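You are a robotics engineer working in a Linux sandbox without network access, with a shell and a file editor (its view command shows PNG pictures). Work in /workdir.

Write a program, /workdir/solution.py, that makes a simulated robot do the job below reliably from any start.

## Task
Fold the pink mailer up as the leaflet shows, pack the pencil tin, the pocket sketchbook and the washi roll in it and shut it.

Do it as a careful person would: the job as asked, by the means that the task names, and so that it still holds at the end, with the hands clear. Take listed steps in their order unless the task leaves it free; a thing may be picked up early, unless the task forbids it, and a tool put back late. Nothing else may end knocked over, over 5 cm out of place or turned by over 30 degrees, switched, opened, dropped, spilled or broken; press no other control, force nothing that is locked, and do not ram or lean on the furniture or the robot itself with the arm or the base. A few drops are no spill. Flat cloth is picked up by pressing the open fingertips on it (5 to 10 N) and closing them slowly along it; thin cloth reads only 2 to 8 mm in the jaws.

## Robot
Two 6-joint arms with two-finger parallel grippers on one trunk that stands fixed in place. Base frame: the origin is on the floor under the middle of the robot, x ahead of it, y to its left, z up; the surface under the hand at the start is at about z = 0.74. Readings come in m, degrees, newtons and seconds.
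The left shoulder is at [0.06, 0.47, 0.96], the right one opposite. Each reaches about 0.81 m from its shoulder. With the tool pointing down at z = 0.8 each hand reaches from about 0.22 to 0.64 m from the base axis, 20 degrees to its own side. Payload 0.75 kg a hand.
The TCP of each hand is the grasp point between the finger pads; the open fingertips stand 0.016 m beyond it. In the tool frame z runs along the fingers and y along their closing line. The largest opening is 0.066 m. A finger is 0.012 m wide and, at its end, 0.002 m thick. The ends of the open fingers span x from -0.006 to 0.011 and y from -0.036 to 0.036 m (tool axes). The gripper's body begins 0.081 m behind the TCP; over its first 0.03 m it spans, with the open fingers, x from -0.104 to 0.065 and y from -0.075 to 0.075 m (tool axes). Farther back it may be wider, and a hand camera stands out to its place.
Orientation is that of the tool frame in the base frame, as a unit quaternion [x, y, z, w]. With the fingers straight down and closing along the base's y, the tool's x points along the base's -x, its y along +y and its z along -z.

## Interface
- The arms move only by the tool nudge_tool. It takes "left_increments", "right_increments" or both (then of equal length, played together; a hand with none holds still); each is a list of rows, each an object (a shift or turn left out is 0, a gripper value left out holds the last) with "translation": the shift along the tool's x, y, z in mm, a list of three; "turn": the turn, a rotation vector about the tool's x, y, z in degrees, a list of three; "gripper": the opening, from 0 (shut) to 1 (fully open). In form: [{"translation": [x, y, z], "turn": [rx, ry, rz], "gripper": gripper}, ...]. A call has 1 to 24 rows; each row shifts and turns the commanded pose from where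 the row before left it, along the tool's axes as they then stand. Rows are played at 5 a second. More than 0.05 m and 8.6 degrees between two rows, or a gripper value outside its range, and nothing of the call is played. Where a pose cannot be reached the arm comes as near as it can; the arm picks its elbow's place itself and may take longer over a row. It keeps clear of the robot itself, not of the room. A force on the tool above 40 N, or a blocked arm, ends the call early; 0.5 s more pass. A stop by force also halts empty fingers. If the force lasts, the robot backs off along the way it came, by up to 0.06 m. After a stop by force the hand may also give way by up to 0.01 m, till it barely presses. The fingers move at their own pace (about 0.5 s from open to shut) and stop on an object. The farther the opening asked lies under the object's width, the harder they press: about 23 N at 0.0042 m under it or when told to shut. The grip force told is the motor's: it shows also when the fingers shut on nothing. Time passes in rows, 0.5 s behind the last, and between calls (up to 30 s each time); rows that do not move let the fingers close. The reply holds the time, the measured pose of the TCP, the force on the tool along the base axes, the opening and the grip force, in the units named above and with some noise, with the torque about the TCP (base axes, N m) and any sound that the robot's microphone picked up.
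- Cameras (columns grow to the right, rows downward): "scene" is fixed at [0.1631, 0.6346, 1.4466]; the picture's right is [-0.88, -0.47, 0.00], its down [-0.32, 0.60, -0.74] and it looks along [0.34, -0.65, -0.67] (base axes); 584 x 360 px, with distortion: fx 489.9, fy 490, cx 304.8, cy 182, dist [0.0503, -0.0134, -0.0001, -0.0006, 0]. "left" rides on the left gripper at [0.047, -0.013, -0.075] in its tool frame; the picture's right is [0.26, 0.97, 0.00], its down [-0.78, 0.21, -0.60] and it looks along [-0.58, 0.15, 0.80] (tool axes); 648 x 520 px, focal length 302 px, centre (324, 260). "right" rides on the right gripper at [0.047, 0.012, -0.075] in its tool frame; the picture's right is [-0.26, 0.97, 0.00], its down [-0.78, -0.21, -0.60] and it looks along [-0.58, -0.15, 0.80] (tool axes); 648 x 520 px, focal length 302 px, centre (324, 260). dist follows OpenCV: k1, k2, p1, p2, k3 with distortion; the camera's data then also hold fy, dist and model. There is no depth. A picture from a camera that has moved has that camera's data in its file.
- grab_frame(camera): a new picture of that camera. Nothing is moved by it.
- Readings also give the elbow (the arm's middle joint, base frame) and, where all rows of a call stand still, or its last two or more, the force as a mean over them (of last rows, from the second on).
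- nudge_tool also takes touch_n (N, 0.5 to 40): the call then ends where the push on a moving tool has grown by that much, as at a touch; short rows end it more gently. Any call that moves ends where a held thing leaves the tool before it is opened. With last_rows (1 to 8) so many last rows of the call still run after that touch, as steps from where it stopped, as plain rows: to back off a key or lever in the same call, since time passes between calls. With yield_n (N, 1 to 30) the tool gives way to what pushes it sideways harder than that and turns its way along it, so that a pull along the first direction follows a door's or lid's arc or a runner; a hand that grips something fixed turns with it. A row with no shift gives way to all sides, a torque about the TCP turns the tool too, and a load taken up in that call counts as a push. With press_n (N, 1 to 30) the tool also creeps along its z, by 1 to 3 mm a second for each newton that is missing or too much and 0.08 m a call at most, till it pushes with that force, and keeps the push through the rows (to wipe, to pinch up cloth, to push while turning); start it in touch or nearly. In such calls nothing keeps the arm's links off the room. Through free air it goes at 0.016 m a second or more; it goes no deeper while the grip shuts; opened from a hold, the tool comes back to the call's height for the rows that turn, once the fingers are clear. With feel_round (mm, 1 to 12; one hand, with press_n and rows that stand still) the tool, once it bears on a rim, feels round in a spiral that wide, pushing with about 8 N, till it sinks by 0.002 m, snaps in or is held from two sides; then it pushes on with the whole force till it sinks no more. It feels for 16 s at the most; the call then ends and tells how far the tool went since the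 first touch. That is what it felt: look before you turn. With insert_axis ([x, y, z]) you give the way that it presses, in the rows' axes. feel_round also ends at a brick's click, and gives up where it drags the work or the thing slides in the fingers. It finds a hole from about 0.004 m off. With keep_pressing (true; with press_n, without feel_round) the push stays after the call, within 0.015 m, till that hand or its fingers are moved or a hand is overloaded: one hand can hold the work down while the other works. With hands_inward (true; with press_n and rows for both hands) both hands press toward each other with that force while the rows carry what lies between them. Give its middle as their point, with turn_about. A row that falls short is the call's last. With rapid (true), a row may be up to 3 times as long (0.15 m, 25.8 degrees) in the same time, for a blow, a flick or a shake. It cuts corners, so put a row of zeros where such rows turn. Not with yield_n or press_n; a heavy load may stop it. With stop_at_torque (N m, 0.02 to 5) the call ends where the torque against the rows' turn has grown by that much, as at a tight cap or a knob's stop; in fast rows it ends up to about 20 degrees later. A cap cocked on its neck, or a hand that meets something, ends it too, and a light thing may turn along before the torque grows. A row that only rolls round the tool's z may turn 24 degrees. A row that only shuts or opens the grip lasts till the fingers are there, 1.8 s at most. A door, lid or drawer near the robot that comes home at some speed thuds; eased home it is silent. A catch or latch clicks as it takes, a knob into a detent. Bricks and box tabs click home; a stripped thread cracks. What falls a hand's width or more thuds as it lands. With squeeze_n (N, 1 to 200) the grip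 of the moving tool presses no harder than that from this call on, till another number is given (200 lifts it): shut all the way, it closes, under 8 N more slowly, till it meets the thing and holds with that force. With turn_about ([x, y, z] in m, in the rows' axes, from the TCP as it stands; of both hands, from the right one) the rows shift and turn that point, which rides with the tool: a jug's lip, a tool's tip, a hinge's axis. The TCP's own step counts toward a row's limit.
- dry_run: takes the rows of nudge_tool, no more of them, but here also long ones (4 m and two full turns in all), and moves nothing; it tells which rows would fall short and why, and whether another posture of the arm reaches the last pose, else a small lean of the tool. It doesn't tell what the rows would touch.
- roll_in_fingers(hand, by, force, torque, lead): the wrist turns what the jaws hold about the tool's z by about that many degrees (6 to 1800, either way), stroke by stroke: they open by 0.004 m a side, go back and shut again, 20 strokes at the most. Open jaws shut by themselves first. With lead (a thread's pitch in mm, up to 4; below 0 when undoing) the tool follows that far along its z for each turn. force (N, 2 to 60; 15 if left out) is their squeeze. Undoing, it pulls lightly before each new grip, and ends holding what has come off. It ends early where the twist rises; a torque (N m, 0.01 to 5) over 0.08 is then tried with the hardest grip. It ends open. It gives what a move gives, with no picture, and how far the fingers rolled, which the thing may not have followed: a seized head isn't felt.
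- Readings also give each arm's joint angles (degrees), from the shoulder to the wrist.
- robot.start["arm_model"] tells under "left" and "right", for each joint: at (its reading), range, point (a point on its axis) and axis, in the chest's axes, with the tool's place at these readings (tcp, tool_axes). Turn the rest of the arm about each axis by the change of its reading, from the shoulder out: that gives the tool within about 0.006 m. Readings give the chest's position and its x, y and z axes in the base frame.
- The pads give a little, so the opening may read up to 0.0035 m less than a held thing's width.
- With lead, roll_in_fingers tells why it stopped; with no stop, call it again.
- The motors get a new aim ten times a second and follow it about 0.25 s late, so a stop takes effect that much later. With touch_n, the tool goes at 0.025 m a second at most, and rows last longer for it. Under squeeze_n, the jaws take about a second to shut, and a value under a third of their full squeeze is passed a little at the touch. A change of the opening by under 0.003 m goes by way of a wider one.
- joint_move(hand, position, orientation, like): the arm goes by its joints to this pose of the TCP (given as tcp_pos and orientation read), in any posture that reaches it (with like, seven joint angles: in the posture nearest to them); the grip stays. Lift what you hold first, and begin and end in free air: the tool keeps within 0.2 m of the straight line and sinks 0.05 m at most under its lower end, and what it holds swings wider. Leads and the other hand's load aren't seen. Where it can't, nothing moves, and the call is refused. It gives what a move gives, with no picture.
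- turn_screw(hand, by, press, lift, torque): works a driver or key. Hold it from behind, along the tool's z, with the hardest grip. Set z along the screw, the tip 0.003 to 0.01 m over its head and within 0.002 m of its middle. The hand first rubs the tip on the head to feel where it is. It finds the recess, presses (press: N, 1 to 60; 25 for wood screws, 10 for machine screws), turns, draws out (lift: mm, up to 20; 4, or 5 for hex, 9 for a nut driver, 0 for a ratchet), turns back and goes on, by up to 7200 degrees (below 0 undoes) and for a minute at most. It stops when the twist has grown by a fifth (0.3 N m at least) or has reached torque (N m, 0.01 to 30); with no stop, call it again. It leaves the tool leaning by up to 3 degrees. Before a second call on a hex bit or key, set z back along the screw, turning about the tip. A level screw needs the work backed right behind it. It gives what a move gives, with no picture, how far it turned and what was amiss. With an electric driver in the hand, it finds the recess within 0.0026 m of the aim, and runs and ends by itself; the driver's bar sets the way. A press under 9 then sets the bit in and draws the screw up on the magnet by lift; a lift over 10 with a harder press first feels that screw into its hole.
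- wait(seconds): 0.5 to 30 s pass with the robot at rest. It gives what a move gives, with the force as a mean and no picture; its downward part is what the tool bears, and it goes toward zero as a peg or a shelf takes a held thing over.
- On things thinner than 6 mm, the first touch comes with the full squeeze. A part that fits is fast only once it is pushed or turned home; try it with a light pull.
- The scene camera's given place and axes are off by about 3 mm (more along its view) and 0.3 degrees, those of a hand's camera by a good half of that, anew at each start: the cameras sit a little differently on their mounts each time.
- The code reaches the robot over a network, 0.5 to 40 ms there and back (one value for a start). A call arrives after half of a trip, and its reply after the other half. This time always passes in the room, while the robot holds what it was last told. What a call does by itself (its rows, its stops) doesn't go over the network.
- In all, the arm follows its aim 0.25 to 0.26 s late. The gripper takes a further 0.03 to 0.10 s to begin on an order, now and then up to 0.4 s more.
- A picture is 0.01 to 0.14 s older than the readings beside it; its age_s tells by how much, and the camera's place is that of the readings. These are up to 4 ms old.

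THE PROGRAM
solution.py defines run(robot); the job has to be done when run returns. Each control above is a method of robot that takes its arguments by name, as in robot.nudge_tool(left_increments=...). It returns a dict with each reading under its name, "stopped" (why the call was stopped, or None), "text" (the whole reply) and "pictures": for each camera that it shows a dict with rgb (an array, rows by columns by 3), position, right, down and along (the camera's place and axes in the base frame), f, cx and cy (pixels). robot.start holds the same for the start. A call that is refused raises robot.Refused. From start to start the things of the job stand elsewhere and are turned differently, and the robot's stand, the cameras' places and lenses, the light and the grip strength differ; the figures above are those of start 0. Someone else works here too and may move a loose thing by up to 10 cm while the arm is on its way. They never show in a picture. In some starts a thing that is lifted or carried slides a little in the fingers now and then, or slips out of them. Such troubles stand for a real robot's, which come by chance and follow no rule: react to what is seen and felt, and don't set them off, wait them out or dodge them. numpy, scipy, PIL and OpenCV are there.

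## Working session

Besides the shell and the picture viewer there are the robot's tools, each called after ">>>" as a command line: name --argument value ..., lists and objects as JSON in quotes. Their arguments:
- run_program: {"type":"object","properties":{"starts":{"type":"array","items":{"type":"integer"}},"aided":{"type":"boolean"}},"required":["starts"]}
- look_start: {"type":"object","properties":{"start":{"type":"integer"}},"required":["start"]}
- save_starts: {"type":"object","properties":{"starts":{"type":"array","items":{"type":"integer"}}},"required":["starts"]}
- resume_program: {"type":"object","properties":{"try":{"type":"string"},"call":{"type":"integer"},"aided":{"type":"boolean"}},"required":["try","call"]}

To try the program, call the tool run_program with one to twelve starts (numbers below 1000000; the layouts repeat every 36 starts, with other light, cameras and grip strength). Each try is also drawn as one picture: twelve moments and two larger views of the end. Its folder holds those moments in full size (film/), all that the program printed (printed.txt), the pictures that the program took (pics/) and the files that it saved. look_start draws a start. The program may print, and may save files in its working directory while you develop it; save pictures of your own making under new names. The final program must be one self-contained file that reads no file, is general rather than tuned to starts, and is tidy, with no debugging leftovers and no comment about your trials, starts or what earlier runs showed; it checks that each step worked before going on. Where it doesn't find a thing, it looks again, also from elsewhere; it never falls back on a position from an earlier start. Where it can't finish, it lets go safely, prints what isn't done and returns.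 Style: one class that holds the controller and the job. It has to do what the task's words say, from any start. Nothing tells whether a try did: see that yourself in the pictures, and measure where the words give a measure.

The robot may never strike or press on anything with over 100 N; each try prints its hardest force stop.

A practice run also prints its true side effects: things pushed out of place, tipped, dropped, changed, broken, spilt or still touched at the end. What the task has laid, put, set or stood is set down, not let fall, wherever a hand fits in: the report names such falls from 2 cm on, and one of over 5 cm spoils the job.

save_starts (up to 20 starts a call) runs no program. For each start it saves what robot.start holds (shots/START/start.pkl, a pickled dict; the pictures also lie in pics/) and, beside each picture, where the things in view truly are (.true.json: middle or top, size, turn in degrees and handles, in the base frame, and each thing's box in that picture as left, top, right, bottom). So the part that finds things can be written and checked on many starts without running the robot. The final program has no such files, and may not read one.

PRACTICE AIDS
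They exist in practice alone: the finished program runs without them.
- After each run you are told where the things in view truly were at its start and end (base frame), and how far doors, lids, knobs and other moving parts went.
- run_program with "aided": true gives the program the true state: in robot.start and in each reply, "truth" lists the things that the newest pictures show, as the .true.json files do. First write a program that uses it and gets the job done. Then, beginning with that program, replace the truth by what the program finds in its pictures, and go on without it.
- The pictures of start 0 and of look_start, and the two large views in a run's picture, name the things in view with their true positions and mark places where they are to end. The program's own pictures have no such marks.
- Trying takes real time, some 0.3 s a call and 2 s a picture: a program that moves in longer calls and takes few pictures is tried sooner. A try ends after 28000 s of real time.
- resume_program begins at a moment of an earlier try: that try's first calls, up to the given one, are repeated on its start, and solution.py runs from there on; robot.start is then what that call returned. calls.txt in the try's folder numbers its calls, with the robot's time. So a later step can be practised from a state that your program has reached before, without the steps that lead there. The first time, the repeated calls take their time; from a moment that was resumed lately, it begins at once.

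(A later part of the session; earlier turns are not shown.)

```bash
cd /workdir; sed -n 1,290p src/c_job.py
```

```text
    # ------------------------------------------------------------ folding

    def placed(self, name, point, fold):
        """A point of a panel's outer face, and the pose of that panel."""
        T = panel_poses({**self.fold, **fold})[name]
        return apply(T, [*point, 0]), T

    def work(self, hand, stroke, hold=None, force=0., weights=(1, 1, 1)):
        """Holds the card down with the other hand and goes to the start of a stroke."""
        if hold:
            self.let_go()
            self.make_way(OTHER[hand], [hold, drawn_back(hold, 75)])
            self.hold(OTHER[hand], hold, force)
        self.make_way(hand, stroke)
        self.travel(hand, stroke[0])
        self.move(hand, stroke[1:2])
        self.settle(hand, 1.5, 2, weights)

    def start(self, name, top=48):
        """Presses one fingertip on a flat panel, squeezes its edge with the other and turns it up till it keeps a little of the fold."""
        out, (outside, dip) = PANELS[name].out, self.nips[name]
        axis = np.cross(out, Z)

        def stroke(lean, edge, finger):
            R = spin(out, lean) @ aim(pointing(heading(-out), dip), out * finger)
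            foot = np.array([*edge, CARD + sole(R, OPEN)]) - out * (OPEN - outside)
            down = way(foot, R, OPEN, -finger)
            turned = [way(foot, spin(axis, a) @ R, OPEN - 4, -finger, fold={name: a})
                      for a in (0, .8, 2.3, 3.8, *top * np.array([.25, .5, .75, 1, .8, .55]))]
            return [shifted(down, Z * 45), shifted(down, Z * 6), down, *turned, shifted(turned[-1], Z * 60)]

        strokes = list(itertools.starmap(stroke, itertools.product((0, 10, -10, 20, -20, 30, -30, 40, -40), EDGES[name], (1, -1))))
        options = [(*rated, hand) for hand in HANDS for rated in self.ranked(hand, strokes, [name])[:1]]
        if not options:
            raise Halt(f'the {name} is out of reach')
        room, ways, hand = max(options, key=lambda option: option[0] - np.degrees(np.arccos(-option[1][0].pose[2, 2])) / 8)
        self.say('nip', hand, room, ways[0].pose[:3, 2] * 100)
        self.work(hand, ways, weights=(1, 1, 0))
        press = self.bear_down(hand, ways[2], 18, 30)
        shut, *turned = [w._replace(gap=40, force=-press * Z) for w in ways[3:-1]]
        self.move(hand, [shut], rest=5, squeeze_n=12)
        self.say('closed', press, self.opening(hand), self.miss(hand), outside, dip)
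        if self.opening(hand) < 54:
            self.nips[name] += 2 * (outside < 8), -.7 if self.miss(hand) @ out > 0 else .7
        else:
            self.nips[name] += self.opening(hand) - 61, 0
            self.move(hand, turned, 50)
            self.nips[name] += 0, .7 * (self.opening(hand) < 45)
            self.fold[name] = top * KEEPS - 8
        self.say('carried', press, self.opening(hand), self.miss(hand))
        w = self.here(hand)._replace(gap=OPEN)
        self.move(hand, [w, shifted(w, 0)], rest=2, squeeze_n=200)
        self.move(hand, [shifted(w, 60 * Z)])

    def slide(self, path):
        """Pinches a raised flap and slides the mailer by it through these poses, as far as the arm reaches."""
        def stroke(name, top, edge, lean, finger):
            out, rest = PANELS[name].out, self.fold[name]

            def at(a, gap, back=0.):
                point, T = self.placed(name, edge, {name: a})
                R = spin(np.cross(out, Z), max(0, 42 - a)) @ T[:3, :3] @ aim(spin(Z, lean) @ -out, Z * finger)
                clear = np.interp(a, (25, 42), (0, gap / 2)) - (0 if gap else CARD / 2)
                return way(point + R[:, 2] * depth - T[:3, 2] * clear + T[:3, :3] @ out * back, R, gap, -finger, fold={name: a})

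            depth = min(20, (self.placed(name, edge, {})[0][2] - 3 - abs(lean) / 10) / np.sin(np.radians(46)))
            held = [shifted(at(a, 0), 2 * Z) for a in np.linspace(max(rest, 42), max(rest, top), 3)]
            after = max(rest, top * KEEPS - 6)
            return ([shifted(at(rest, 30, depth + 14), 45 * Z), at(rest, 30, depth + 14), at(rest, 30), *held],
                    [shifted(at(max(after, 42), 0), 2 * Z), at(after, 30), at(after, 30, depth + 14), shifted(at(after, 30, depth + 14), 45 * Z)])

        def carried(w, pose):
            return w._replace(pose=inv(self.box) @ pose @ w.pose)

        flaps = [name for name in ('front wall', 'right inner wall', 'left inner wall')
                 if self.fold[name] > 9 and (name == 'front wall' or self.fold[name.replace('inner', 'outer')] < 15)]
        best = 0, 0
        for name, top, lean in itertools.product(flaps, (42, 66, 90), (0, 18, -18, 32, -32)):
            for edge, hand, finger in itertools.product(EDGES[name], HANDS[::-1], (1, -1)):
                there, away = stroke(name, top, edge, lean, finger)
                poses = np.array([carried(w, pose).pose for pose in path for w in (there[-1], *away)])
                rooms = np.minimum(self.reach(hand, poses, 30), hand_distance(poses, 30, self.things())).reshape(len(path), -1).min(1)
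                q = inverse(hand, self.box @ poses).reshape(len(path), -1, 6)
                swings = np.abs(q - np.r_[[inverse(hand, self.box @ there[-1].pose)], q[:-1, 0]][:, None]).max((1, 2))
                count = np.cumprod((rooms > 0) & (swings < 120)).sum()
                if count and (count, min(rooms[:count].min(), 6)) > best[:2]:
                    room = min(rooms[:count].min(), 6, self.clearance(hand, there, [name]))
                    if room > -3 and (count, room) > best[:2]:
                        best = count, room, hand, there, away
            if best[:2] == (len(path), 6):
                break
        if not best[0]:
            raise Halt('no flap to slide the mailer by')
        count, room, hand, there, away = best
        self.say('slide', hand, count, room, there[-1].fold, there[-1].pose[:3, 2] * 100)
        self.travel(OTHER[hand], self.parked(OTHER[hand]))
        self.work(hand, there)
        self.move(hand, there[2:3], 60)
        self.move(hand, there[3:4], 35, rest=4)
        self.say('pinched', self.opening(hand), self.miss(hand))
        self.move(hand, there[4:] + [carried(there[-1], pose) for pose in path[:count]], 80, rest=1)
        self.box = path[count - 1]
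        self.move(hand, away[:2], 50, rest=1)
        self.move(hand, away[2:])
        self.fold.update(away[-1].fold)
        return list(away[-1].fold)

    def lift(self, hand, crease, name, edges, top, spots, push, force=14.):
        """Gets a finger under the raised edge of a panel, folds the crease to the angle top and lets it set."""
        out = PANELS[crease].out
        axis, start = np.cross(out, Z), self.fold[crease]
        leans = np.array((0, 12, 24, 34)) * -SIDE[hand] * -out[1] if out[1] else (0, 12, -12, 24, -24)

        def stroke(first, last, edge, lean, finger):
            def under(a, load=1):
                point, T = self.placed(name, edge, {crease: a})
                slant, gap = np.interp(a, (25, 110), (first, last)), np.interp(a, (55, 95), (OPEN, 30))
                R = spin(out, lean) @ aim(pointing(heading(-out), slant), out * finger)
                steep = spin(axis, max(a, 85 - slant))
                depth = min(11 + sole(R, OPEN), point[2] - 2.5 - sole(R, OPEN)) if a < 77 else 11 + sole(R, OPEN)
                inward = -out * np.interp(a, (20, 60), (push, 0))
                w = way(point - steep @ out * depth, R, gap, finger, (T[:3, 2] * push + inward) * load, {crease: a})
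                return touching(w, apply(T, patch(name, *edge)), -steep[:, 2], finger)

            ways = [shifted(under(start), out * 8 + Z * 45), shifted(under(start), out * 8)]
            ways += [under(a) for a in np.linspace(start, top, int((top - start) / 12) + 2)]
            ways += [under(a, 0) for a in np.linspace(top, max(start, top * KEEPS - 10), 5)[1:]]
            return ways + [shifted(ways[-1], out * 8 + Z * 45)]

        strokes = itertools.starmap(stroke, itertools.product((22, 8), (8, 20, 32), edges, leans, (1, -1)))
        self.press_through(hand, *self.plan(hand, strokes, spots, [name]), force, 5)

    def press_through(self, hand, ways, hold, force, back):
        self.say('tool', ways[0].pose[:3, 2] * 100)
        self.work(hand, ways, hold, force)
        self.move(hand, ways[2:-back], 70, rest=3)
        self.say('pressed', self.miss(hand), self.miss(self.holding))
        self.move(hand, ways[-back:], 80)
        self.fold.update({name: max(self.fold[name], a * KEEPS - 7) for name, a in ways[-back - 1].fold.items()})

    def push(self, hand, crease, contact, top, spots, load, avoid=np.zeros((0, 3))):
        """Folds a crease that is already raised to the angle top, with shut fingertips on the outer face of a panel."""
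        angles = np.linspace(self.fold[crease], top, int((top - self.fold[crease]) / 18) + 2)
        contacts = [contact(a) for a in angles]
        places = list(itertools.starmap(self.placed, contacts))
        arm = np.concatenate([where - np.outer(np.arange(90, 220, 20), pointing(90 + 90 * SIDE[hand], 35)) for where, _ in places])
        cloud = np.concatenate([widened(arm, 70), self.obstacles()] + [card_points({**self.fold, **fold}) for *_, fold in contacts])
        room, hold = self.best_hold(*self.holds(OTHER[hand], spots), cloud, 6)
        if hold is None:
            raise Halt('no room to hold the mailer')
        self.say('hold', round(room), apply(hold.pose, TIP), hold.pose[:3, 2] * 100)
        others = np.r_[thinned(widened(self.arm_points(OTHER[hand], hold), 8), 12), self.things()]
        ways = [Way(pose, 0., T[:3, 2] * load, fold)
                for pose, (_, T), (*_, fold) in zip(self.route(hand, contacts, others, avoid), places, contacts)]
        near = shifted(ways[0], -unit(ways[0].force * [1, 1, 0]) * 9)
        back = [shifted(w, 0) for w in ways[max(0, np.searchsorted(angles, top * KEEPS - 4) - 1):-1][::-1]]
        stroke = [shifted(near, -near.pose[:3, 2] * 35), near, *ways, *back, shifted(back[-1], -back[-1].pose[:3, 2] * 35)]
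        self.press_through(hand, stroke, hold, 22, len(back) + 1)

    def bend_back_wall(self):
        """Pushes the lid forward, first by its wing and then ever lower down, so that no other crease gives way."""
        def contact(a):
            x, y = [np.interp(a, (40, 75, 95), stops) for stops in ((103, 62, 45), (184, 152, 128))]
            return 'lid' if x < 72 else 'right lid wing', (x, y), {'back wall': a}

        self.push('right', 'back wall', contact, 156, [(-135, -10), (-120, -10)], 3)

    def swing(self, hand, end):
        """Pushes an ear round its upright crease, low down so that its wall gives way but little, and never from behind the lid's wing."""
        name, wall, s = f'{hand} {end} ear', f'{end} wall', SIDE[hand]

        def contact(a):
            y = np.sign(PANELS[name].outline[0, 1]) * (51.5 + np.interp(a, (0, 16), (15, 12)) / np.sin(np.radians(self.fold[wall])))
            return name, (s * 117, y), {name: a, wall: self.fold[wall] + np.interp(a, (0, 16, 60, 160), (0, 8, 2, -6))}

        wing = f'{hand} lid wing'
        swept = [apply(panel_poses({**self.fold, 'back wall': self.fold['back wall'] + a})[wing], panel_points(wing)) for a in range(-35, 26, 10)]
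        self.push(hand, name, contact, 164, [(-10 * s, 0), (-25 * s, 0), (-45 * s, 0)], 1.5, thinned(np.concatenate(swept), 12))

    def brace(self, hand, *ends):
        """Presses on the ears of one side and draws them on till their walls stand upright; with both, it goes on holding the box."""
        s, ears, walls = SIDE[hand], [f'{hand} {end} ear' for end in ends], [f'{end} wall' for end in ends]
        wing = f'{hand} lid wing'  # gives way if the hand brushes it
        self.let_go()

        def points(x, fold):
            found = [self.placed(ear, (x * s, np.sign(PANELS[ear].outline[0, 1]) * (171.2 - .59 * x)), fold)[0] for ear in ears]
            return found[0], found[-1] + Y / 100

        x = next((x for x in range(116, 123) if norm(np.subtract(*points(x, {}))[:2]) < OPEN + 5), 123)

        def stroke(turn, tilt, finger):
            def at(t, force):
                fold = {name: self.fold[name] + (91 - self.fold[name]) * t for name in walls + ears}
                front, back = points(x, fold)
                R = aim(pointing(heading(back - front) + (90 - turn) * s, tilt), (back - front) * finger)
                lower = unit(R[:, 2] * 61 + R[:, 0] * 22 * np.sign(R[2, 0]))
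                tip = (front + back) / 2 + lower * 14 + R[:, 0] * 5.5 * np.sign(R[2, 0])
                return way(tip, R, np.clip(norm((back - front)[:2]) - 5, 0, OPEN), 0, -Z * force, {**fold, wing: self.fold[wing] / 3})

            last = [at(1, 18)] if ends[1:] else [at(.4, 1), shifted(at(.4, 0), Z * 40 + s * 15 * X)]
            return [shifted(at(0, 0), Z * 50 + s * 15 * X), shifted(at(0, 0), Z * 10), at(0, 9), at(.5, 9), at(1, 9), *last]

        strokes = itertools.starmap(stroke, itertools.product((0,) if ends[1:] else (0, 20, 35), (56, 50, 62), (1, -1)))
        ways = self.roomiest(hand, strokes, ears)
        self.work(hand, ways)
        self.move(hand, ways[2:5], 15, rest=1)
        self.say('braced', x, self.opening(hand), self.miss(hand))
        self.move(hand, ways[5:], 50)
        self.fold.update({name: ways[-1].fold[name] for name in walls + ears})
        if ends[1:]:
            self.holding = hand

    def open_lid(self, hand, to):
        """Bends the lid back, out of the hands' way."""
        def stroke(x, azimuth, tilt, roll):
            def at(a):
                point, T = self.placed('lid', (x * SIDE[hand], 195), {'lid': a})
                R = aim(pointing(90 + azimuth * SIDE[hand], tilt + (a - to) / 4), spin(Z, roll) @ X)
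                return way(point + T[:3, 2] * 6, R, fold={'lid': a})

            ways = list(map(at, np.linspace(self.fold['lid'], to, 7)))
            return [shifted(ways[0], 15 * Z - 25 * Y), *ways, *ways[-2:2:-1], shifted(ways[3], 30 * Z - 15 * Y)]

        strokes = itertools.starmap(stroke, itertools.product((50,), (30, 15, 50), (30, 38, 22), range(0, 360, 45)))
        ways = self.roomiest(hand, strokes, ['lid', 'tuck flap'])
        self.travel(hand, ways[0])
        self.move(hand, ways[1:8], 90, rest=2)
        self.say('lid', self.miss(hand))
        self.move(hand, ways[8:])
        self.fold['lid'] = to * KEEPS

    def roll_over(self, hand, spots):
        """Rolls a raised side wall over its ears: one finger takes the inner wall round, the other backs the outer wall.

        It pushes close to the double crease at first, so that both of its lines fold.
        """
        s, names = SIDE[hand], [f'{hand} {part}' for part in SIDE_WALL]
        first = np.array([self.fold[name] for name in names[:3]])
        again, over = first[1:].sum() > 42, first.sum() > 225
        if again:
            stages = [*np.linspace((first[0], 42, 60, 176), (90, 42, 60, 176), 4)]
        else:
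            stages = [*np.linspace((*first, 174), (90, 30, first[2] + 3, 166), 5), (90, 48, 32, 166), (90, 62, 40, 169)]
        stages += [(90, 68, 54, 178), (90, 74, 68, 190), (90, 78, 78, 198)]

        def stroke(early, tilt, y, finger):
            def at(outer, top, inner, x):
                fold = dict(zip(names, (outer, top, inner, 90, 90) if outer > 80 else (outer, top, inner)))
                if again and outer < 90:
                    w, turn = at(90, top, inner, x), [panel_poses({**self.fold, names[0]: a})[names[0]] for a in (outer, 90)]
                    return Way(turn[0] @ inv(turn[1]) @ w.pose, w.gap, np.zeros(3), fold)
                lean = np.interp(outer + top + inner, (60, 100, 180, 248), (46, 36, 20, 2))
                R = spin(X, np.interp(lean, (20, 36), (tilt, early))) @ aim(pointing(90 + 90 * s, lean), -s * finger * X)
                point, T = self.placed(names[2], (x * s, y), fold)
                gap = np.clip((87 - s * point[0]) / np.cos(np.radians(lean)), 13, OPEN)
                w = way(point, R, gap, finger, T[:3, 2] * (100 / (x - 146) if outer > 80 else 2), fold)
                return touching(w, apply(T, patch(names[2], x * s, y)), -T[:3, 2], finger)

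            ways = list(itertools.starmap(at, stages))
            if over:
                return [shifted(ways[-1], Z * up)._replace(gap=50) for up in (100, 65, 30)] + ways[-1:]
            near = shifted(ways[0], s * 10 * X + again * 6 * Z)
            return [shifted(near, s * 30 * X + 20 * Z + again * 10 * Z), near, *ways]

        strokes = itertools.starmap(stroke, itertools.product((8, 0), (16, 8), (0, -8, 8), (s, -s)))
        ways, hold = self.plan(hand, strokes, spots, names)
        self.work(hand, ways, hold, 18)
        self.move(hand, ways[2:], 55, rest=1)
        self.fold.update(ways[-1].fold)
        self.say('rolled', self.opening(hand), self.miss(hand))
        return [shifted(w, 0) for w in ways]

    def pinch_and_press(self, hand):
        """A pinch of the rolled wall that leans to the front, and a pose for the other hand's fingertips on its ridge."""
        s, far, names = SIDE[hand], OTHER[hand], tuple(f'{hand} {part}' for part in SIDE_WALL)
        upright = aim(-Z, X * np.sign(self.here(hand).pose[0, 1]))
        alongs = [pointing(90 - s * (90 - azimuth), tilt) for tilt in (24, 32, 16, 40) for azimuth in (-15, -30, 0, -45)]
        turns = [aim(along, np.cross(along, spin(Z, yaw) @ X)) for along in alongs for yaw in (0, 180, 25, -25, 155, 205)]
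        presses = np.array([way(np.array([76 * s, y, 68.5]), R).pose for R in turns for y in (24, 36, 12)])
        room = np.min([self.reach(far, presses, 0), self.reach(far, presses @ frame(p=-45 * Z), 0),
                       hand_distance(presses, 0, card_points(self.fold), BODY) - 5,
                       hand_distance(presses, 0, card_points(self.fold, names), FINGERS) + 2], 0)
        options = []
        for tilt, y in itertools.product((32, 24, 40, 46), (0, -8, 8)):
            pinch = way(np.array([80 * s, y, 32]), spin(X, tilt) @ upright)
            free = np.minimum(room, min(8, self.clearance(hand, [pinch._replace(gap=20)], names) + 4))
            for sunk, allowed in (0, 0), (45, 6):
                apart_by = hand_distance(frame(p=-sunk * Z) @ presses[free > -6], 0, self.arm_points(hand, pinch))
```

```bash
cd /workdir; sed -n 290,560p src/c_job.py
```

```text
                apart_by = hand_distance(frame(p=-sunk * Z) @ presses[free > -6], 0, self.arm_points(hand, pinch))
                free[free > -6] = np.minimum(free[free > -6], apart_by + allowed)
            options.append((free.max(), pinch, Way(presses[free.argmax()], 0., np.zeros(3), {})))
        free, pinch, press = max(options, key=lambda option: option[0])
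        if free <= -6:
            raise Halt(f'no room to press the {names[1]}')
        self.say('seat', free, apply(pinch.pose, TIP), pinch.pose[:3, 2] * 100, apply(press.pose, TIP), press.pose[:3, 2] * 100, press.pose[:3, 0] * 100)
        return pinch, press

    def pinch(self, hand):
        """Pinches the rolled wall low down, which takes its tab along the base to the slot."""
        w = self.here(hand)
        w = shifted(w, (80 * SIDE[hand] - apply(w.pose, TIP)[0]) * X)
        for lower in 0, 3, 6:
            self.move(hand, [shifted(w, -SIDE[hand] * 5 * X - lower * Z)._replace(gap=22)], 40, squeeze_n=200)
            self.move(hand, [shifted(w, -lower * Z)._replace(gap=0)], 10, rest=3)
            self.say('released', self.opening(hand), self.miss(hand))
            if self.opening(hand) < 11:
                break
        return 6.5 < self.opening(hand) < 11

    def press_home(self, hand):
        """Keeps the rolled wall lightly pinched while the other hand presses on its ridge, here and there, till the tab clicks."""
        far, clicks, out, (pinch, press) = OTHER[hand], self.clicks, SIDE[hand] * X, self.pinch_and_press(hand)

        def clicked(*gaps):
            for gap in gaps:
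                if self.clicks == clicks:
                    self.move(hand, [pinch._replace(gap=gap)], rest=2)
                    self.say('seated', 'gap', gap, self.opening(hand), self.now[f'{hand}_grasp_force'])
            return self.clicks > clicks

        self.move(hand, [shifted(self.here(hand), -2 * out)._replace(gap=16)], rest=1)
        self.move(hand, [shifted(pinch, -2 * out)._replace(gap=16), pinch], 40, rest=3)
        self.let_go()
        if clicked(12.5, 8):
            return
        press = shifted(press, X * self.miss(hand)[0])
        away = shifted(press, 12 * Z - 60 * press.pose[:3, 2])
        self.travel(far, away)
        for off, limit in (0, 27), (2, 30), (-1, 31), (3.5, 31), (1, 32), (-2.5, 32), (0, 32), (5, 32):
            over = shifted(press, Z * 9 + out * off)
            self.move(far, [over], 50)
            self.settle(far, 1.2, 3, (1, .3, 0))
            for force in 6, 11, 16, 21, 25, 28, 31, 34:
                self.move(far, [shifted(over, -10 * Z)._replace(force=force * (.1 * out - Z))], 25, rest=1)
                if clicked() or norm(self.now[f'{far}_force']) > limit or self.miss(far)[2] < -7:
                    break
            self.say('seated', off, force, norm(self.now[f'{far}_force']), self.miss(far))
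            if self.miss(far)[2] > -7:
                clicked(12.5, 0, 12.5)
            self.move(far, [over], 40)
            if clicked(0, 12.5, 8):
                break
        self.move(far, [away])

    def seat(self, hand):
        """Brings the tab of a rolled wall home."""
        clicks = self.clicks
        if self.pinch(hand) and self.clicks == clicks:
            self.press_home(hand)
        w = self.here(hand)._replace(gap=26)
        self.move(hand, [w], rest=2)
        if self.clicks > clicks:
            self.latched.append(hand)
            self.fold.update(zip([f'{hand} {part}' for part in SIDE_WALL], (90, 86, 94, 90, 90)))
            self.move(hand, [shifted(w, -65 * w.pose[:3, 2])])
        elif not self.holding:
            self.travel(OTHER[hand], self.parked(OTHER[hand]))

    def from_side(self, hand, T, slant, finger):
        """The tool's axes for fingers that come from the side and close across a panel that lies at T."""
        return T[:3, :3] @ aim(spin(Z, slant * SIDE[hand]) @ X * -SIDE[hand], Z * finger)

    def hold_lid(self, hand):
        """Pinches the lid from the side, across its flat wing."""
        s, name, T = SIDE[hand], f'{hand} lid wing', panel_poses(self.fold)['lid']
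        self.let_go()

        def stroke(slant, finger):
            R = self.from_side(hand, T, slant, finger)
            grip = way(apply(T, [52 * s, 160, CARD / 2]), R, 56)
            return [shifted(grip, -far * R[:, 2]) for far in (125, 90, 45, 0)]

        ways = self.roomiest(hand, itertools.starmap(stroke, itertools.product((12, 0, 24), (1, -1))), [name, 'lid'])
        self.work(hand, ways)
        self.move(hand, ways[2:], 80)
        self.move(hand, [ways[-1]._replace(gap=0)], rest=4)
        self.say('lid held', self.opening(hand), self.miss(hand))
        self.holding, self.way_out, self.fold[name] = hand, ways[::-1], 0.

    def bend(self, hand, crease, name, ys, top, spots=()):
        """Pinches a panel from the side and turns it round a crease."""
        s, start, rest = SIDE[hand], self.fold[crease], top * KEEPS - 8

        def stroke(slant, y, finger):
            def at(a, gap=0, back=0):
                T = panel_poses({**self.fold, crease: a})[name]
                R = self.from_side(hand, T, slant, finger)
                return way(apply(T, [50 * s, y, CARD / 2]) - back * R[:, 2], R, gap, fold={crease: a})

            clear = 28 if name == 'tuck flap' else 85
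            return [at(start, 44, clear + 40), at(start, 44, clear), at(start, 44), *map(at, np.linspace(start, top, 10)),
                    *map(at, np.linspace(top, rest, 5)), at(rest, 36), at(rest, 36, clear + 30)]

        strokes = itertools.starmap(stroke, itertools.product((0, 12, -12, 24, 36), ys, (1, -1)))
        ways, hold = self.plan(hand, strokes, spots, [name, 'lid', f'{hand} lid wing'])
        self.work(hand, ways, hold, 18)
        self.move(hand, ways[2:3], 60)
        self.move(hand, ways[3:4], rest=5, squeeze_n=14)
        self.say('pinched', self.opening(hand), self.miss(hand))
        self.move(hand, ways[4:13], 80, rest=2)
        self.say('bent', self.opening(hand), self.miss(hand))
        self.move(hand, ways[13:-2], 80)
        self.move(hand, ways[-2:-1], rest=2, squeeze_n=200)
        self.move(hand, ways[-1:])
        self.fold.update(ways[-1].fold)

    def fold_wing(self, hand):
        """One finger takes the wing round while the other goes behind the lid; then the two press it flat and hold the lid."""
        s, name, T = SIDE[hand], f'{hand} lid wing', panel_poses(self.fold)['lid']

        def stroke(slant, finger):
            R = self.from_side(hand, T, slant, finger)

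            def at(x, z, a, gap=46, load=0):
                force = T[:3, :3] @ spin(Y, -s * a) @ Z * load
                return way(apply(T, [s * (72 + x), 168 + max(0, x - 10) * np.tan(np.radians(slant)), z]), R, gap, finger, force, {name: a})

            arc = [at(38 * np.cos(np.radians(a)), 38 * np.sin(np.radians(a)), a, load=1.3 * (a > 0)) for a in np.linspace(-25, 90, 7)]
            return [at(105, -18, 0), at(66, -18, 0), *arc, at(-26, 36, 126, load=1.7), at(-44, 34, 142, 42, 1.5),
                    at(-54, 21, 157, 25), at(-59, 10, 170, 0),
                    at(-56, 21, 157, 25), at(-52, 40, 132), at(-44, 61, 102, OPEN), at(10, 61, 102, OPEN), at(70, 61, 102, OPEN)]

        strokes = itertools.starmap(stroke, itertools.product((12, 0, 24), (1, -1)))
        ways = self.roomiest(hand, strokes, [name, 'lid'])
        self.work(hand, ways)
        self.move(hand, ways[2:-7], 70)
        self.move(hand, ways[-7:-5], 30, rest=3)
        self.say('wing pressed', self.opening(hand), self.miss(hand))
        self.let_go()
        self.fold.update(ways[-1].fold)
        self.holding, self.way_out = hand, ways[-5:]

    def lower_lid(self, hand, to=68):
        """Draws the lid forward from behind with shut fingers, so that its wings enter the box."""
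        s, start = SIDE[hand], self.fold['lid']

        def stroke(x, lean, roll):
            def at(a):
                fold = {'lid': a, 'back wall': np.interp(a, (-30, 20), (self.fold['back wall'], 90))}
                corner, T = self.placed('lid', (x * s, 214.4), fold)
                R = aim(spin(Y, lean * s) @ -Z, spin(Z, roll) @ X)
                down = unit(R[:, 2] * np.interp(a, (0, 20), (1, 0)) - T[:3, 1] * np.interp(a, (0, 20), (0, 1)))
                return touching(way(corner + down * 30, R, force=T[:3, 2], fold=fold), apply(T, patch('lid', x * s, 198)),
                                unit(Y * np.interp(a, (0, 20), (1, 0)) - T[:3, 2] * np.interp(a, (0, 20), (0, 1))))

            ways = list(map(at, np.linspace(start, to, int((to - start) / 12) + 2)))
            near, back = shifted(ways[0], 10 * Y), [shifted(at(a), 0) for a in np.linspace(to, to - 40, 4)[1:]]
            return [shifted(near, -125 * near.pose[:3, 2]), shifted(near, -45 * near.pose[:3, 2]), near, *ways, *back, shifted(back[-1], 70 * Z)]

        strokes = itertools.starmap(stroke, itertools.product((25, 40), (16, 24, 32, 8), (90, 270, 0, 180)))
        ways, hold = self.plan(hand, strokes, [(-81.5 * s, y, 66) for y in (0, -20)], LID)
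        self.work(hand, ways, hold, 18)
        self.move(hand, ways[2:-4], 60, rest=1)
        self.say('lowered', self.miss(hand))
        self.move(hand, ways[-4:], 50)
        self.fold.update({'lid': 21., 'back wall': 90.})

    def tuck(self, hand):
        """Two fingers straddle the lid's front edge, bend the flap in behind the front wall and bring the lid down."""
        s, lid, flap = SIDE[hand], self.fold['lid'], self.fold['tuck flap']
        stages = [*np.linspace((lid, flap), (50, 121), 6), (60, 120), (69, 116), (73, 104, 14, 42), (75, 100, 8)]
        if lid > 62:
            stages = [(lid - 4, flap, 8), (lid, flap, 8)]
        stages += [(max(lid, 82), 96, 8), (91, 90, 16)]

        def stroke(x, lean, finger):
            def at(lid, flap, tilt=None, gap=OPEN):
                fold = {'lid': lid, 'tuck flap': flap, 'back wall': 90}
                rear, front = self.placed('lid', (x * s, 177), fold)[0], self.placed('tuck flap', (x * s, 247), fold)[0]
                across, gap = (unit(rear - front), norm(rear - front)) if tilt is None else (spin(X, tilt) @ Y, gap)
                R = aim(spin(across, lean * s) @ np.cross(across, X), across * finger)
                return way(rear + R[:, 2] * -5.5 * np.sin(np.radians(lean)), R, gap, finger, -Z * np.clip(lid / 5 - 12, 0, 3), fold)

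            ways = list(itertools.starmap(at, stages))
            return [drawn_back(ways[0], 65), shifted(ways[0], -14 * ways[0].pose[:3, 2]), *ways]

        strokes = itertools.starmap(stroke, itertools.product((20, 35), (8, 16, 24, 0), (1, -1)))
        ways, hold = self.plan(hand, strokes, [] if self.holding else [(-81.5 * s, y, 66) for y in (0, -20)], LID)
        self.work(hand, ways, hold, 18)
        self.move(hand, ways[2:-4], 40)
        self.move(hand, ways[-4:], 15)
        self.press_shut(hand, ways[-1])

    def press_shut(self, hand, w):
        """With one fingertip on the lid and the other before the front wall, draws the walls upright so that the flap wedges."""
        press = self.bear_down(hand, w, 17, 28)
        closed, down = shifted(w, 6 * Y + 4.5 * Z)._replace(gap=31, force=-press * Z), self.miss(hand)[2] < 3.5
        self.say('on lid', self.miss(hand))
        self.move(hand, [closed], 5, rest=4, squeeze_n=14)
        self.say('shut', self.opening(hand), self.miss(hand))
        self.move(hand, [shifted(closed, 2 * Z)._replace(gap=56), shifted(closed, 14 * Z)._replace(gap=56)], 15, squeeze_n=200)
        self.move(hand, [drawn_back(closed, 70)._replace(gap=56)])
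        self.fold.update({'front wall': 90., 'back wall': 90., 'lid': 89. if down else 78., 'tuck flap': 88. if down else 99.})

    # ------------------------------------------------------------ packing

    def pick_and_put(self, hand, name):
        """Ways down to a thing and down to its spot, where it leans a little away from the side wall."""
        (pose, size), (x, y) = self.places[name], THINGS[name].spot
        here, there = inv(self.box) @ pose, frame(spin(Y, -x / 4), [x, y, CARD + size[0] * abs(x) / 460])

        def best(T, turns, tilt, roll, raised, heights, gap):
            R = spin(Y, roll) @ aim(pointing(90, tilt), X)
            lows = [way(apply(T, Z * (3.5 + sole(R, OPEN) + raised)), T[:3, :3] @ spin(Z, turn) @ R, gap) for turn in turns]
            return self.ranked(hand, [[shifted(low, -far * low.pose[:3, 2]) for far in heights] for low in lows], enough=6.)[:1]

        options, self.carrying = [(-20., None, None)], name
        for roll, tilt in itertools.product((0, 7, -7, 14, -14), (0, 10, -10, 20, -20, 30, -30, 40, -40)):
            put_tilt, turns = np.clip(tilt, -20, 20), range(0, 360, 30 if size[0] == size[1] else 180)
            flaw = abs(roll) / 3 + abs(tilt - put_tilt) / 6
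            if abs(roll) * size[0] < 500 and all(rating < 6 - flaw for rating, *_ in options):
                picks = best(here, turns, tilt, roll, max(0, abs(roll) * .43 - 1.5), (90, 28, 0), min(OPEN, size[0] + 22 - abs(roll) / 2))
                puts = picks and best(there, (0, 180), put_tilt, 0, size[1] * abs(tilt - put_tilt) / 115, (115, 28, 0), size[0] + 7)
                options += [(min(pick[0], put[0]) - flaw, pick[1], put[1]) for pick in picks for put in puts]
        self.carrying = None
        return max(options, key=lambda option: option[0])

    def pack(self, name):
        """Takes a thing from where it was seen and sets it down in the box."""
        hand, (pose, size) = 'left', self.places[name]
        room, pick, put = self.pick_and_put(hand, name)
        if not pick:
            raise Halt(f'the {name} is out of reach')
        self.say('pack', name, room, pick[0].pose[:3, 2] * 100, put[0].pose[:3, 2] * 100)
        self.make_way(hand, pick + put)
        self.travel(hand, pick[0])
        misfit, place = find_thing(self.shot(hand), name, self.floor)
        self.say('again', misfit, place and place.pose[:3, 3] - pose[:3, 3])
        if misfit > 30 or norm(place.pose[:3, 3] - pose[:3, 3]) > 8:
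            raise Halt(f'the {name} has moved')
        self.move(hand, pick[1:2])
        self.settle(hand, 1.5, 2)
        self.move(hand, pick[2:], 40)
        self.settle(hand, 1.5, 1, (0, 0, 1))
        self.move(hand, [pick[2]._replace(gap=0)], rest=5, squeeze_n=18)
        self.say('gripped', self.opening(hand), self.miss(hand))
        if abs(self.opening(hand) + 1.5 - size[0]) > 4:
            raise Halt(f'the {name} is not in the fingers')
        self.carrying, off = name, (self.miss(hand)[2] + .5) * Z
        self.move(hand, [shifted(pick[2], 30 * Z)._replace(gap=0), pick[0]._replace(gap=0)], 80)
        self.travel(hand, put[0]._replace(gap=0))
        self.move(hand, [put[1]._replace(gap=0)], 80)
        self.settle(hand, 1.2, 3)
        self.move(hand, [shifted(put[2], off)._replace(gap=0, force=-2 * Z)], 30, rest=1)
        self.say('put', self.opening(hand), self.miss(hand))
        self.carrying, self.places[name] = None, Place(self.box @ frame(p=[*THINGS[name].spot, CARD]), size)
        self.move(hand, [shifted(put[2], off)], rest=3, squeeze_n=200)
        self.move(hand, put[1::-1], 60)
```

```bash
cd /workdir; cat dev/t81.py; cat dev/harness.py; nproc; free -g
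```

```text
from fake import *
import feas
st=pickle.load(open(f'/workdir/runs/{sys.argv[1]}/state{sys.argv[2]}.pkl','rb'))
class G(feas.F):
    def say(s,*a):
        if a[0] in('pack','packing place'): print(*a)
    def shot(s,*a): raise Halt('ok')
    def ranked(s,hand,strokes,touched=(),enough=10.):
        r=super().ranked(hand,strokes,touched,enough); s.rooms.append(round(r[0][0]) if r else None)
        if len(sys.argv)>3 and not r: Off.explain(s,hand,strokes[0],touched)
        return r
s=G(st['box']); s.rooms=[]
for k in 'fold','ahead','front','rear','tray','places','latched': setattr(s,k,st[k])
print({ab(k):round(v) for k,v in s.fold.items()},s.box[:2,3],s.rear,s.ahead,s.tray.pose[:2,3])
s.box=planar(*s.packing_place(),-90); print(s.box[:2,3]); print({k:(v.pose[:2,3],heading(v.pose[:,0])) for k,v in s.places.items()})
for name in THINGS:
    s.rooms=[]
    try: s.pack(name)
    except Halt as e: print(e)
    s.packed.append(name)
import sys, pickle, traceback, time, os, glob
sys.path.insert(0, '/workdir/dev')
PARTS = sorted(f for f in os.listdir('/workdir/src') if f.endswith('.py'))
SOURCE = '\n'.join(open('/workdir/src/' + f).read() for f in PARTS)
open(f'/tmp/joined{os.getpid()}.py', 'w').write(SOURCE); os.replace(f'/tmp/joined{os.getpid()}.py', '/tmp/joined.py')
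exec(compile(SOURCE, '/tmp/joined.py', 'exec'))
cv2.setNumThreads(1)
np.set_printoptions(precision=1, suppress=True, linewidth=200)
def ab(k): return ''.join(w[0] for w in k.split()).upper()
def mm(T): T = T.copy(); T[:3, 3] *= 1000; return T

class Counting:
    def __init__(s, robot, dev): s.r, s.dev, s.start, s.Refused = robot, dev, robot.start, getattr(robot, 'Refused', Exception)
    def __getattr__(s, k):
        def call(**a):
            o = getattr(s.r, k)(**a); d = s.dev; d.n += 1
            for l in o.get('text', '').split('\n'):
                if k != 'grab_frame' and (':' not in l[:22] and 'joints allow' not in l and 'stopped' not in l or 'sound' in l or 'heard' in l): d.say('NOTE', l[:160])
            if o.get('stopped'): d.say('STOP', o['stopped'][11:85])
            if k != 'grab_frame':
                d.now = o
                for h in HANDS:
                    if h + '_increments' in a: d.say('.', h[0], len(a[h + '_increments']), 'F', np.array(o[h + '_force']), 'ask', d.force[h], 'tip', apply(inv(d.box) @ d.pose(h), TIP), 'miss', d.miss(h), 'gap', d.opening(h), 'bias', d.bias[h][:3])
            else:
                t = {t['name'].replace('pink mailer ', ''): t for t in o.get('truth', [])}
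                d.truth = t if a['camera'] == 'scene' else {**d.truth, **t}
                pic = dict(o['pictures'][a['camera']]); pic['rgb'] = cv2.imencode('.png', pic['rgb'])[1]
                pickle.dump(dict(n=d.n, cam=a['camera'], pic=pic, truth=t, state=d.state(),
                                 now={k: v for k, v in d.now.items() if k not in ('pictures', 'truth', 'text')}), d.log); d.log.flush()
            return o
        return call

def true_state(truth, fold):
    fold = {**fold, **{k: t['now'] for k, t in truth.items() if k in CREASES}}
    m = truth.get('pink mailer')
    if not m: return fold, None
    A, B, yaw = [[0, 0]], [np.array(m['centre'][:2]) * 1000], m['yaw']
    for k, t in truth.items():
        if k in CREASES and PANELS[k].parent == 'base':
            A.append(PANELS[k].hinge[:2]); B.append(np.array(t['pivot'][:2]) * 1000)
    A, B = np.array(A), np.array(B); a, b = A - A.mean(0), B - B.mean(0)
    if len(A) > 3: yaw += np.clip(wrap(np.degrees(np.arctan2((a[:, 0] * b[:, 1] - a[:, 1] * b[:, 0]).sum(), (a * b).sum())) - yaw), -.5, .5)
    return fold, planar(*(B.mean(0) - spin(Z, yaw)[:2, :2] @ A.mean(0)), yaw)

class Dev(Packer):
    def __init__(s, robot, resume=None):
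        s.n, s.log, s.f, s.t0, s.truth, s.stage, s.O = 0, open('log.pkls', 'wb'), open('out.txt', 'w', buffering=1), time.time(), {}, 0, np.eye(4)
        super().__init__(Counting(robot, s))
        if resume: s.__dict__.update(pickle.load(open(glob.glob(f'/workdir/runs/{resume[0]}*')[0] + f'/state{resume[1]}.pkl', 'rb')))
    def raw_shot(s, camera, picture=None):
        return develop(camera, picture, s.joints(camera) if camera in HANDS else None, s.table_colour[camera]) if picture else super().raw_shot(camera)
    def state(s): return {k: v for k, v in s.__dict__.items() if k not in ('robot', 'now', 'log', 'f', 't0', 'truth', 'seen')}
    watch = ('braced', 'rolled', 'seated', 'released', 'wing pressed', 'lid held', 'bent', 'lowered', 'on lid', 'shut')
    def say(s, *a):
        if a[0] in s.watch and 'truth' in s.robot.start and (a[0] != 'press' or a[2] in (6, 16, 26)): a += (s.angles(a[0]),)
        s.tell(*a)
    def angles(s, what):
        s.peek(); keys = 'FW BW LOW LWT LIW LFE LBE' if not s.latched else 'FW BW ROW RWT RIW RFE RBE' if len(s.latched) < 2 else 'FW BW L TF LLW RLW'
        return ' '.join(f'{ab(k)}={t["now"]:.0f}' for k, t in s.truth.items() if k in CREASES and ab(k) in keys.split())
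    def tell(s, *a): print(s.n, *[round(float(x), 1) if isinstance(x, float) else str(x)[:40] if isinstance(x, Halt) and 'stopped' in str(x) else x for x in a], file=s.f)
    def mark(s, name=''):
        pickle.dump(s.state(), open(f'state{s.n}.pkl', 'wb')); s.say('MARK', name or '', f'{time.time() - s.t0:.0f}s cpu{time.process_time():.0f} rss{__import__("resource").getrusage(0).ru_maxrss >> 10}')
    def peek(s, *cams):
        s.truth = {}
        for c in cams or ['scene']: s.robot.grab_frame(camera=c)
        fold, box = true_state(s.truth, s.fold)
        D = inv(s.box) @ s.O @ box if box is not None else np.eye(4)
        return ' '.join(f'{ab(k)}={v:.0f}' for k, v in fold.items() if abs(v - s.fold[k]) > 1.4) + f' | {D[0, 3]:.0f} {D[1, 3]:.0f} {heading(D[:, 0]):.1f} t{s.truth.get("pink mailer", {}).get("tilt")}'
    def survey(s, shots):
        super().survey(shots)
        _, box = true_state({t['name'].replace('pink mailer ', ''): t for t in s.robot.start.get('truth', [])}, s.fold)
        if box is not None: s.O = s.box @ inv(box); s.say('frame', s.box[:2, 3] - box[:2, 3], heading(s.O[:, 0]))
        s.say('survey', heading(s.ahead), s.front, s.rear, s.tray.pose[:2, 3], heading(s.tray.pose[:, 0]))
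    def checked(s, fit, moved):
        fold, box = true_state(s.truth, fit.fold)
        a, n = sum(fit.found.values()); D = inv(s.box) @ fit.box
        text = ' '.join(f'{ab(k)}={v:.0f}' + (f'(!{fold[k]:.0f})' if abs(v - fold[k]) > 3 else '') for k, v in fit.fold.items()
                        if k in moved or abs(v - s.fold[k]) > 3 or abs(v - fold[k]) > 3)
        if box is not None:
            E = inv(s.O @ box) @ fit.box; text += f' err {E[0, 3]:.1f} {E[1, 3]:.1f} {heading(E[:, 0]):.1f}' + (f' TILT {s.truth["pink mailer"]["tilt"]}' if s.truth['pink mailer']['tilt'] > 1 else '')
        s.say('LOOK', f'{a:.0f}/{n:.0f} ({fit.box[0, 3]:.0f},{fit.box[1, 3]:.0f},{heading(fit.box[:, 0]):.0f}) d({D[0, 3]:.0f},{D[1, 3]:.0f},{heading(D[:, 0]):.0f})', text)
    def go(s, last=8):
        for s.stage, (name, step) in list(enumerate(s.steps()))[s.stage:last]:
            s.mark('STAGE ' + name); s.persist(step)
        s.stage += 1; s.say('FINISHED'); s.withdraw()

def dev(resume=None, cls=None):
    def deco(f):
        def run(robot):
            d = (cls or Dev)(robot, resume)
            try: f(d)
            except Halt as e: d.say('HALT', e)
            except Exception: d.say('\n'.join(l[:150] for l in traceback.format_exc().split('\n') if '^^' not in l)[-700:])
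            d.mark('end')
        return run
    return deco

def read_log(run):
    f, out = open(sorted(glob.glob(f'/workdir/runs/{run}*'.replace('/*', '')))[0] + '/log.pkls', 'rb'), []
    try:
        while True: out.append(pickle.load(f))
    except (EOFError, pickle.UnpicklingError): return out
def picture(e): return dict(e['pic'], rgb=cv2.imdecode(e['pic']['rgb'], 1))

class Stepping(Dev):
    cams = ('scene',)
    def press_through(s, hand, ways, hold, force, back):
        s.work(hand, ways, hold, force)
        for w in ways[2:]:
            s.move(hand, [w], 70); s.fold.update(w.fold)
            s.say('W', {ab(k): round(v) for k, v in w.fold.items()}, round(w.gap), round(s.opening(hand)), s.miss(hand), s.peek(*[hand if c == 'hand' else c for c in s.cams]))

class Steps(Dev):
    step = False
    def move(s, hand, ways, *a, **k):
        if not s.step: return super().move(hand, ways, *a, **k)
        for i, w in enumerate(ways):
            super().move(hand, [w], *a, **(k if i == len(ways) - 1 else {x: v for x, v in k.items() if x != 'rest'}))
            s.tell('W', hand[0], *[round(v) for v in w.fold.values()][:3], 'gap', round(w.gap), s.opening(hand), 'tip', apply(w.pose, TIP), s.miss(hand), s.angles(''))
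    def travel(s, *a):
        st, s.step = s.step, False; super().travel(*a); s.step = st
2
               total        used        free      shared  buff/cache   available
Mem:               3           0           3           0           0           3
Swap:              0           0           0
```

```bash
cd /workdir/dev; time python t81.py 120_start15 497; grep -n "def beyond" -A8 ../src/a_geom.py ../src/a_vision.py; grep -n "rear" ../src/b_sight.py; cat t82.py
```

```text
{'FW': 83, 'BW': 82, 'L': -53, 'TF': 0, 'LFE': 90, 'LBE': 90, 'LLW': 0, 'LOW': 90, 'LWT': 86, 'LIW': 94, 'RFE': 90, 'RBE': 90, 'RLW': 20, 'ROW': 90, 'RWT': 86, 'RIW': 94} [336.7  -3. ] 603.182143014207 [1. 0. 0.] [551.8 128.8]
packing place [  -8.7  340.     0.    -8.7  340.   -45.    -8.7  295.   -30.    -8.7  295.   -70.    -8.7  285.   -70.   -20.   295.  -105.   -20.   285.  -110.   -20.   285.  -150. ]
[340.   0.]
{'pencil tin': (array([626. , 118.6]), np.float64(177.1220703125)), 'pocket sketchbook': (array([473.9, 138.6]), np.float64(76.79216003417969)), 'washi roll': (array([551.3, 128. ]), np.float64(44.33582305908204))}
pack pencil tin -8.685852738576752 [ 35.3  21.  -91.2] [-14.7  34.2 -92.8]
ok
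pack pocket sketchbook -6.7250823974609375 [  7.8  33.3 -94. ] [ 10.2  34.2 -93.4]
ok
pack washi roll 3.3267250061035156 [ 16.8   4.3 -98.5] [ 10.7  17.4 -97.9]
ok
../src/a_vision.py:254:def beyond(place, points):
../src/a_vision.py-255-    """How far points lie outside a block, seen from above."""
../src/a_vision.py-256-    return (np.abs((points - place.pose[:3, 3]) @ place.pose[:3, :2]) - np.array(place.size[:2]) / 2).max(-1)
../src/a_vision.py-257-
../src/a_vision.py-258-
../src/a_vision.py-259-def on_level(shot, pixels, z):
../src/a_vision.py-260-    rays = np.c_[pixels, np.ones(len(pixels))] @ inv(shot.lens).T @ shot.pose[:3, :3].T
../src/a_vision.py-261-    return shot.pose[:3, 3] + rays * (z - shot.pose[2, 3]) / np.minimum(rays[:, 2:], -.1)
../src/a_vision.py-262-
51:                self.rear = apply(box, EDGE_POINT)[:, 0].max()
114:        self.rear = (apply(self.box, EDGE_POINT) @ self.ahead).max() + 10
from fake import *
import feas, json, multiprocessing as mp
class G(feas.F):
    def say(s,*a):
        if a[0]=='pack': s.res=a[2]
    def shot(s,*a): raise Halt('ok')
def one(n):
    T={}
    for f in glob.glob(f'/workdir/shots/{n}/**/*.true.json',recursive=True):
        d=json.load(open(f)); d=d if isinstance(d,list) else d.get('things',d)
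        for t in d: T[t['name']]=t
    s=G(planar(338,0,-90),**feas.RW); s.rooms=[]; s.latched=list(HANDS); out=[]
    for k in THINGS:
        if k in T:
            t=T[k]; yaw=t['yaw']+(90 if k!='washi roll' else 0)
            s.places[k]=Place(frame(spin(Z,yaw),[t['centre'][0]*1000,t['centre'][1]*1000,746]),np.array(THINGS[k].size))
    c=np.mean([s.places[k].pose[:3,3] for k in s.places],0); s.tray=Place(frame(spin(Z,T['washi roll']['yaw']),c),np.array([140,240,10]))
    t0=time.time(); s.box=planar(*s.packing_place(),-90); out.append('%.0fs'%(time.time()-t0)); out.append('box %.0f,%.0f'%tuple(s.box[:2,3]))
    for k in THINGS:
        if k not in s.places: out.append('?'); continue
        s.res=None
        try: s.pack(k)
        except Halt: s.carrying=None
        out.append(f"{s.places[k].pose[0,3]:.0f},{s.places[k].pose[1,3]:.0f}:{s.res if s.res is None else round(s.res)}"); s.packed.append(k)
    return f'{n}: '+'  '.join(out)
with mp.Pool(2) as p: R=p.map(one,[0,1,4,6,8,10,11,15,17,19,21,22,26,28,32,33,34])
print('\n'.join(R)); print(len(R))
real	0m6.698s
user	0m6.755s
sys	0m0.089s
```

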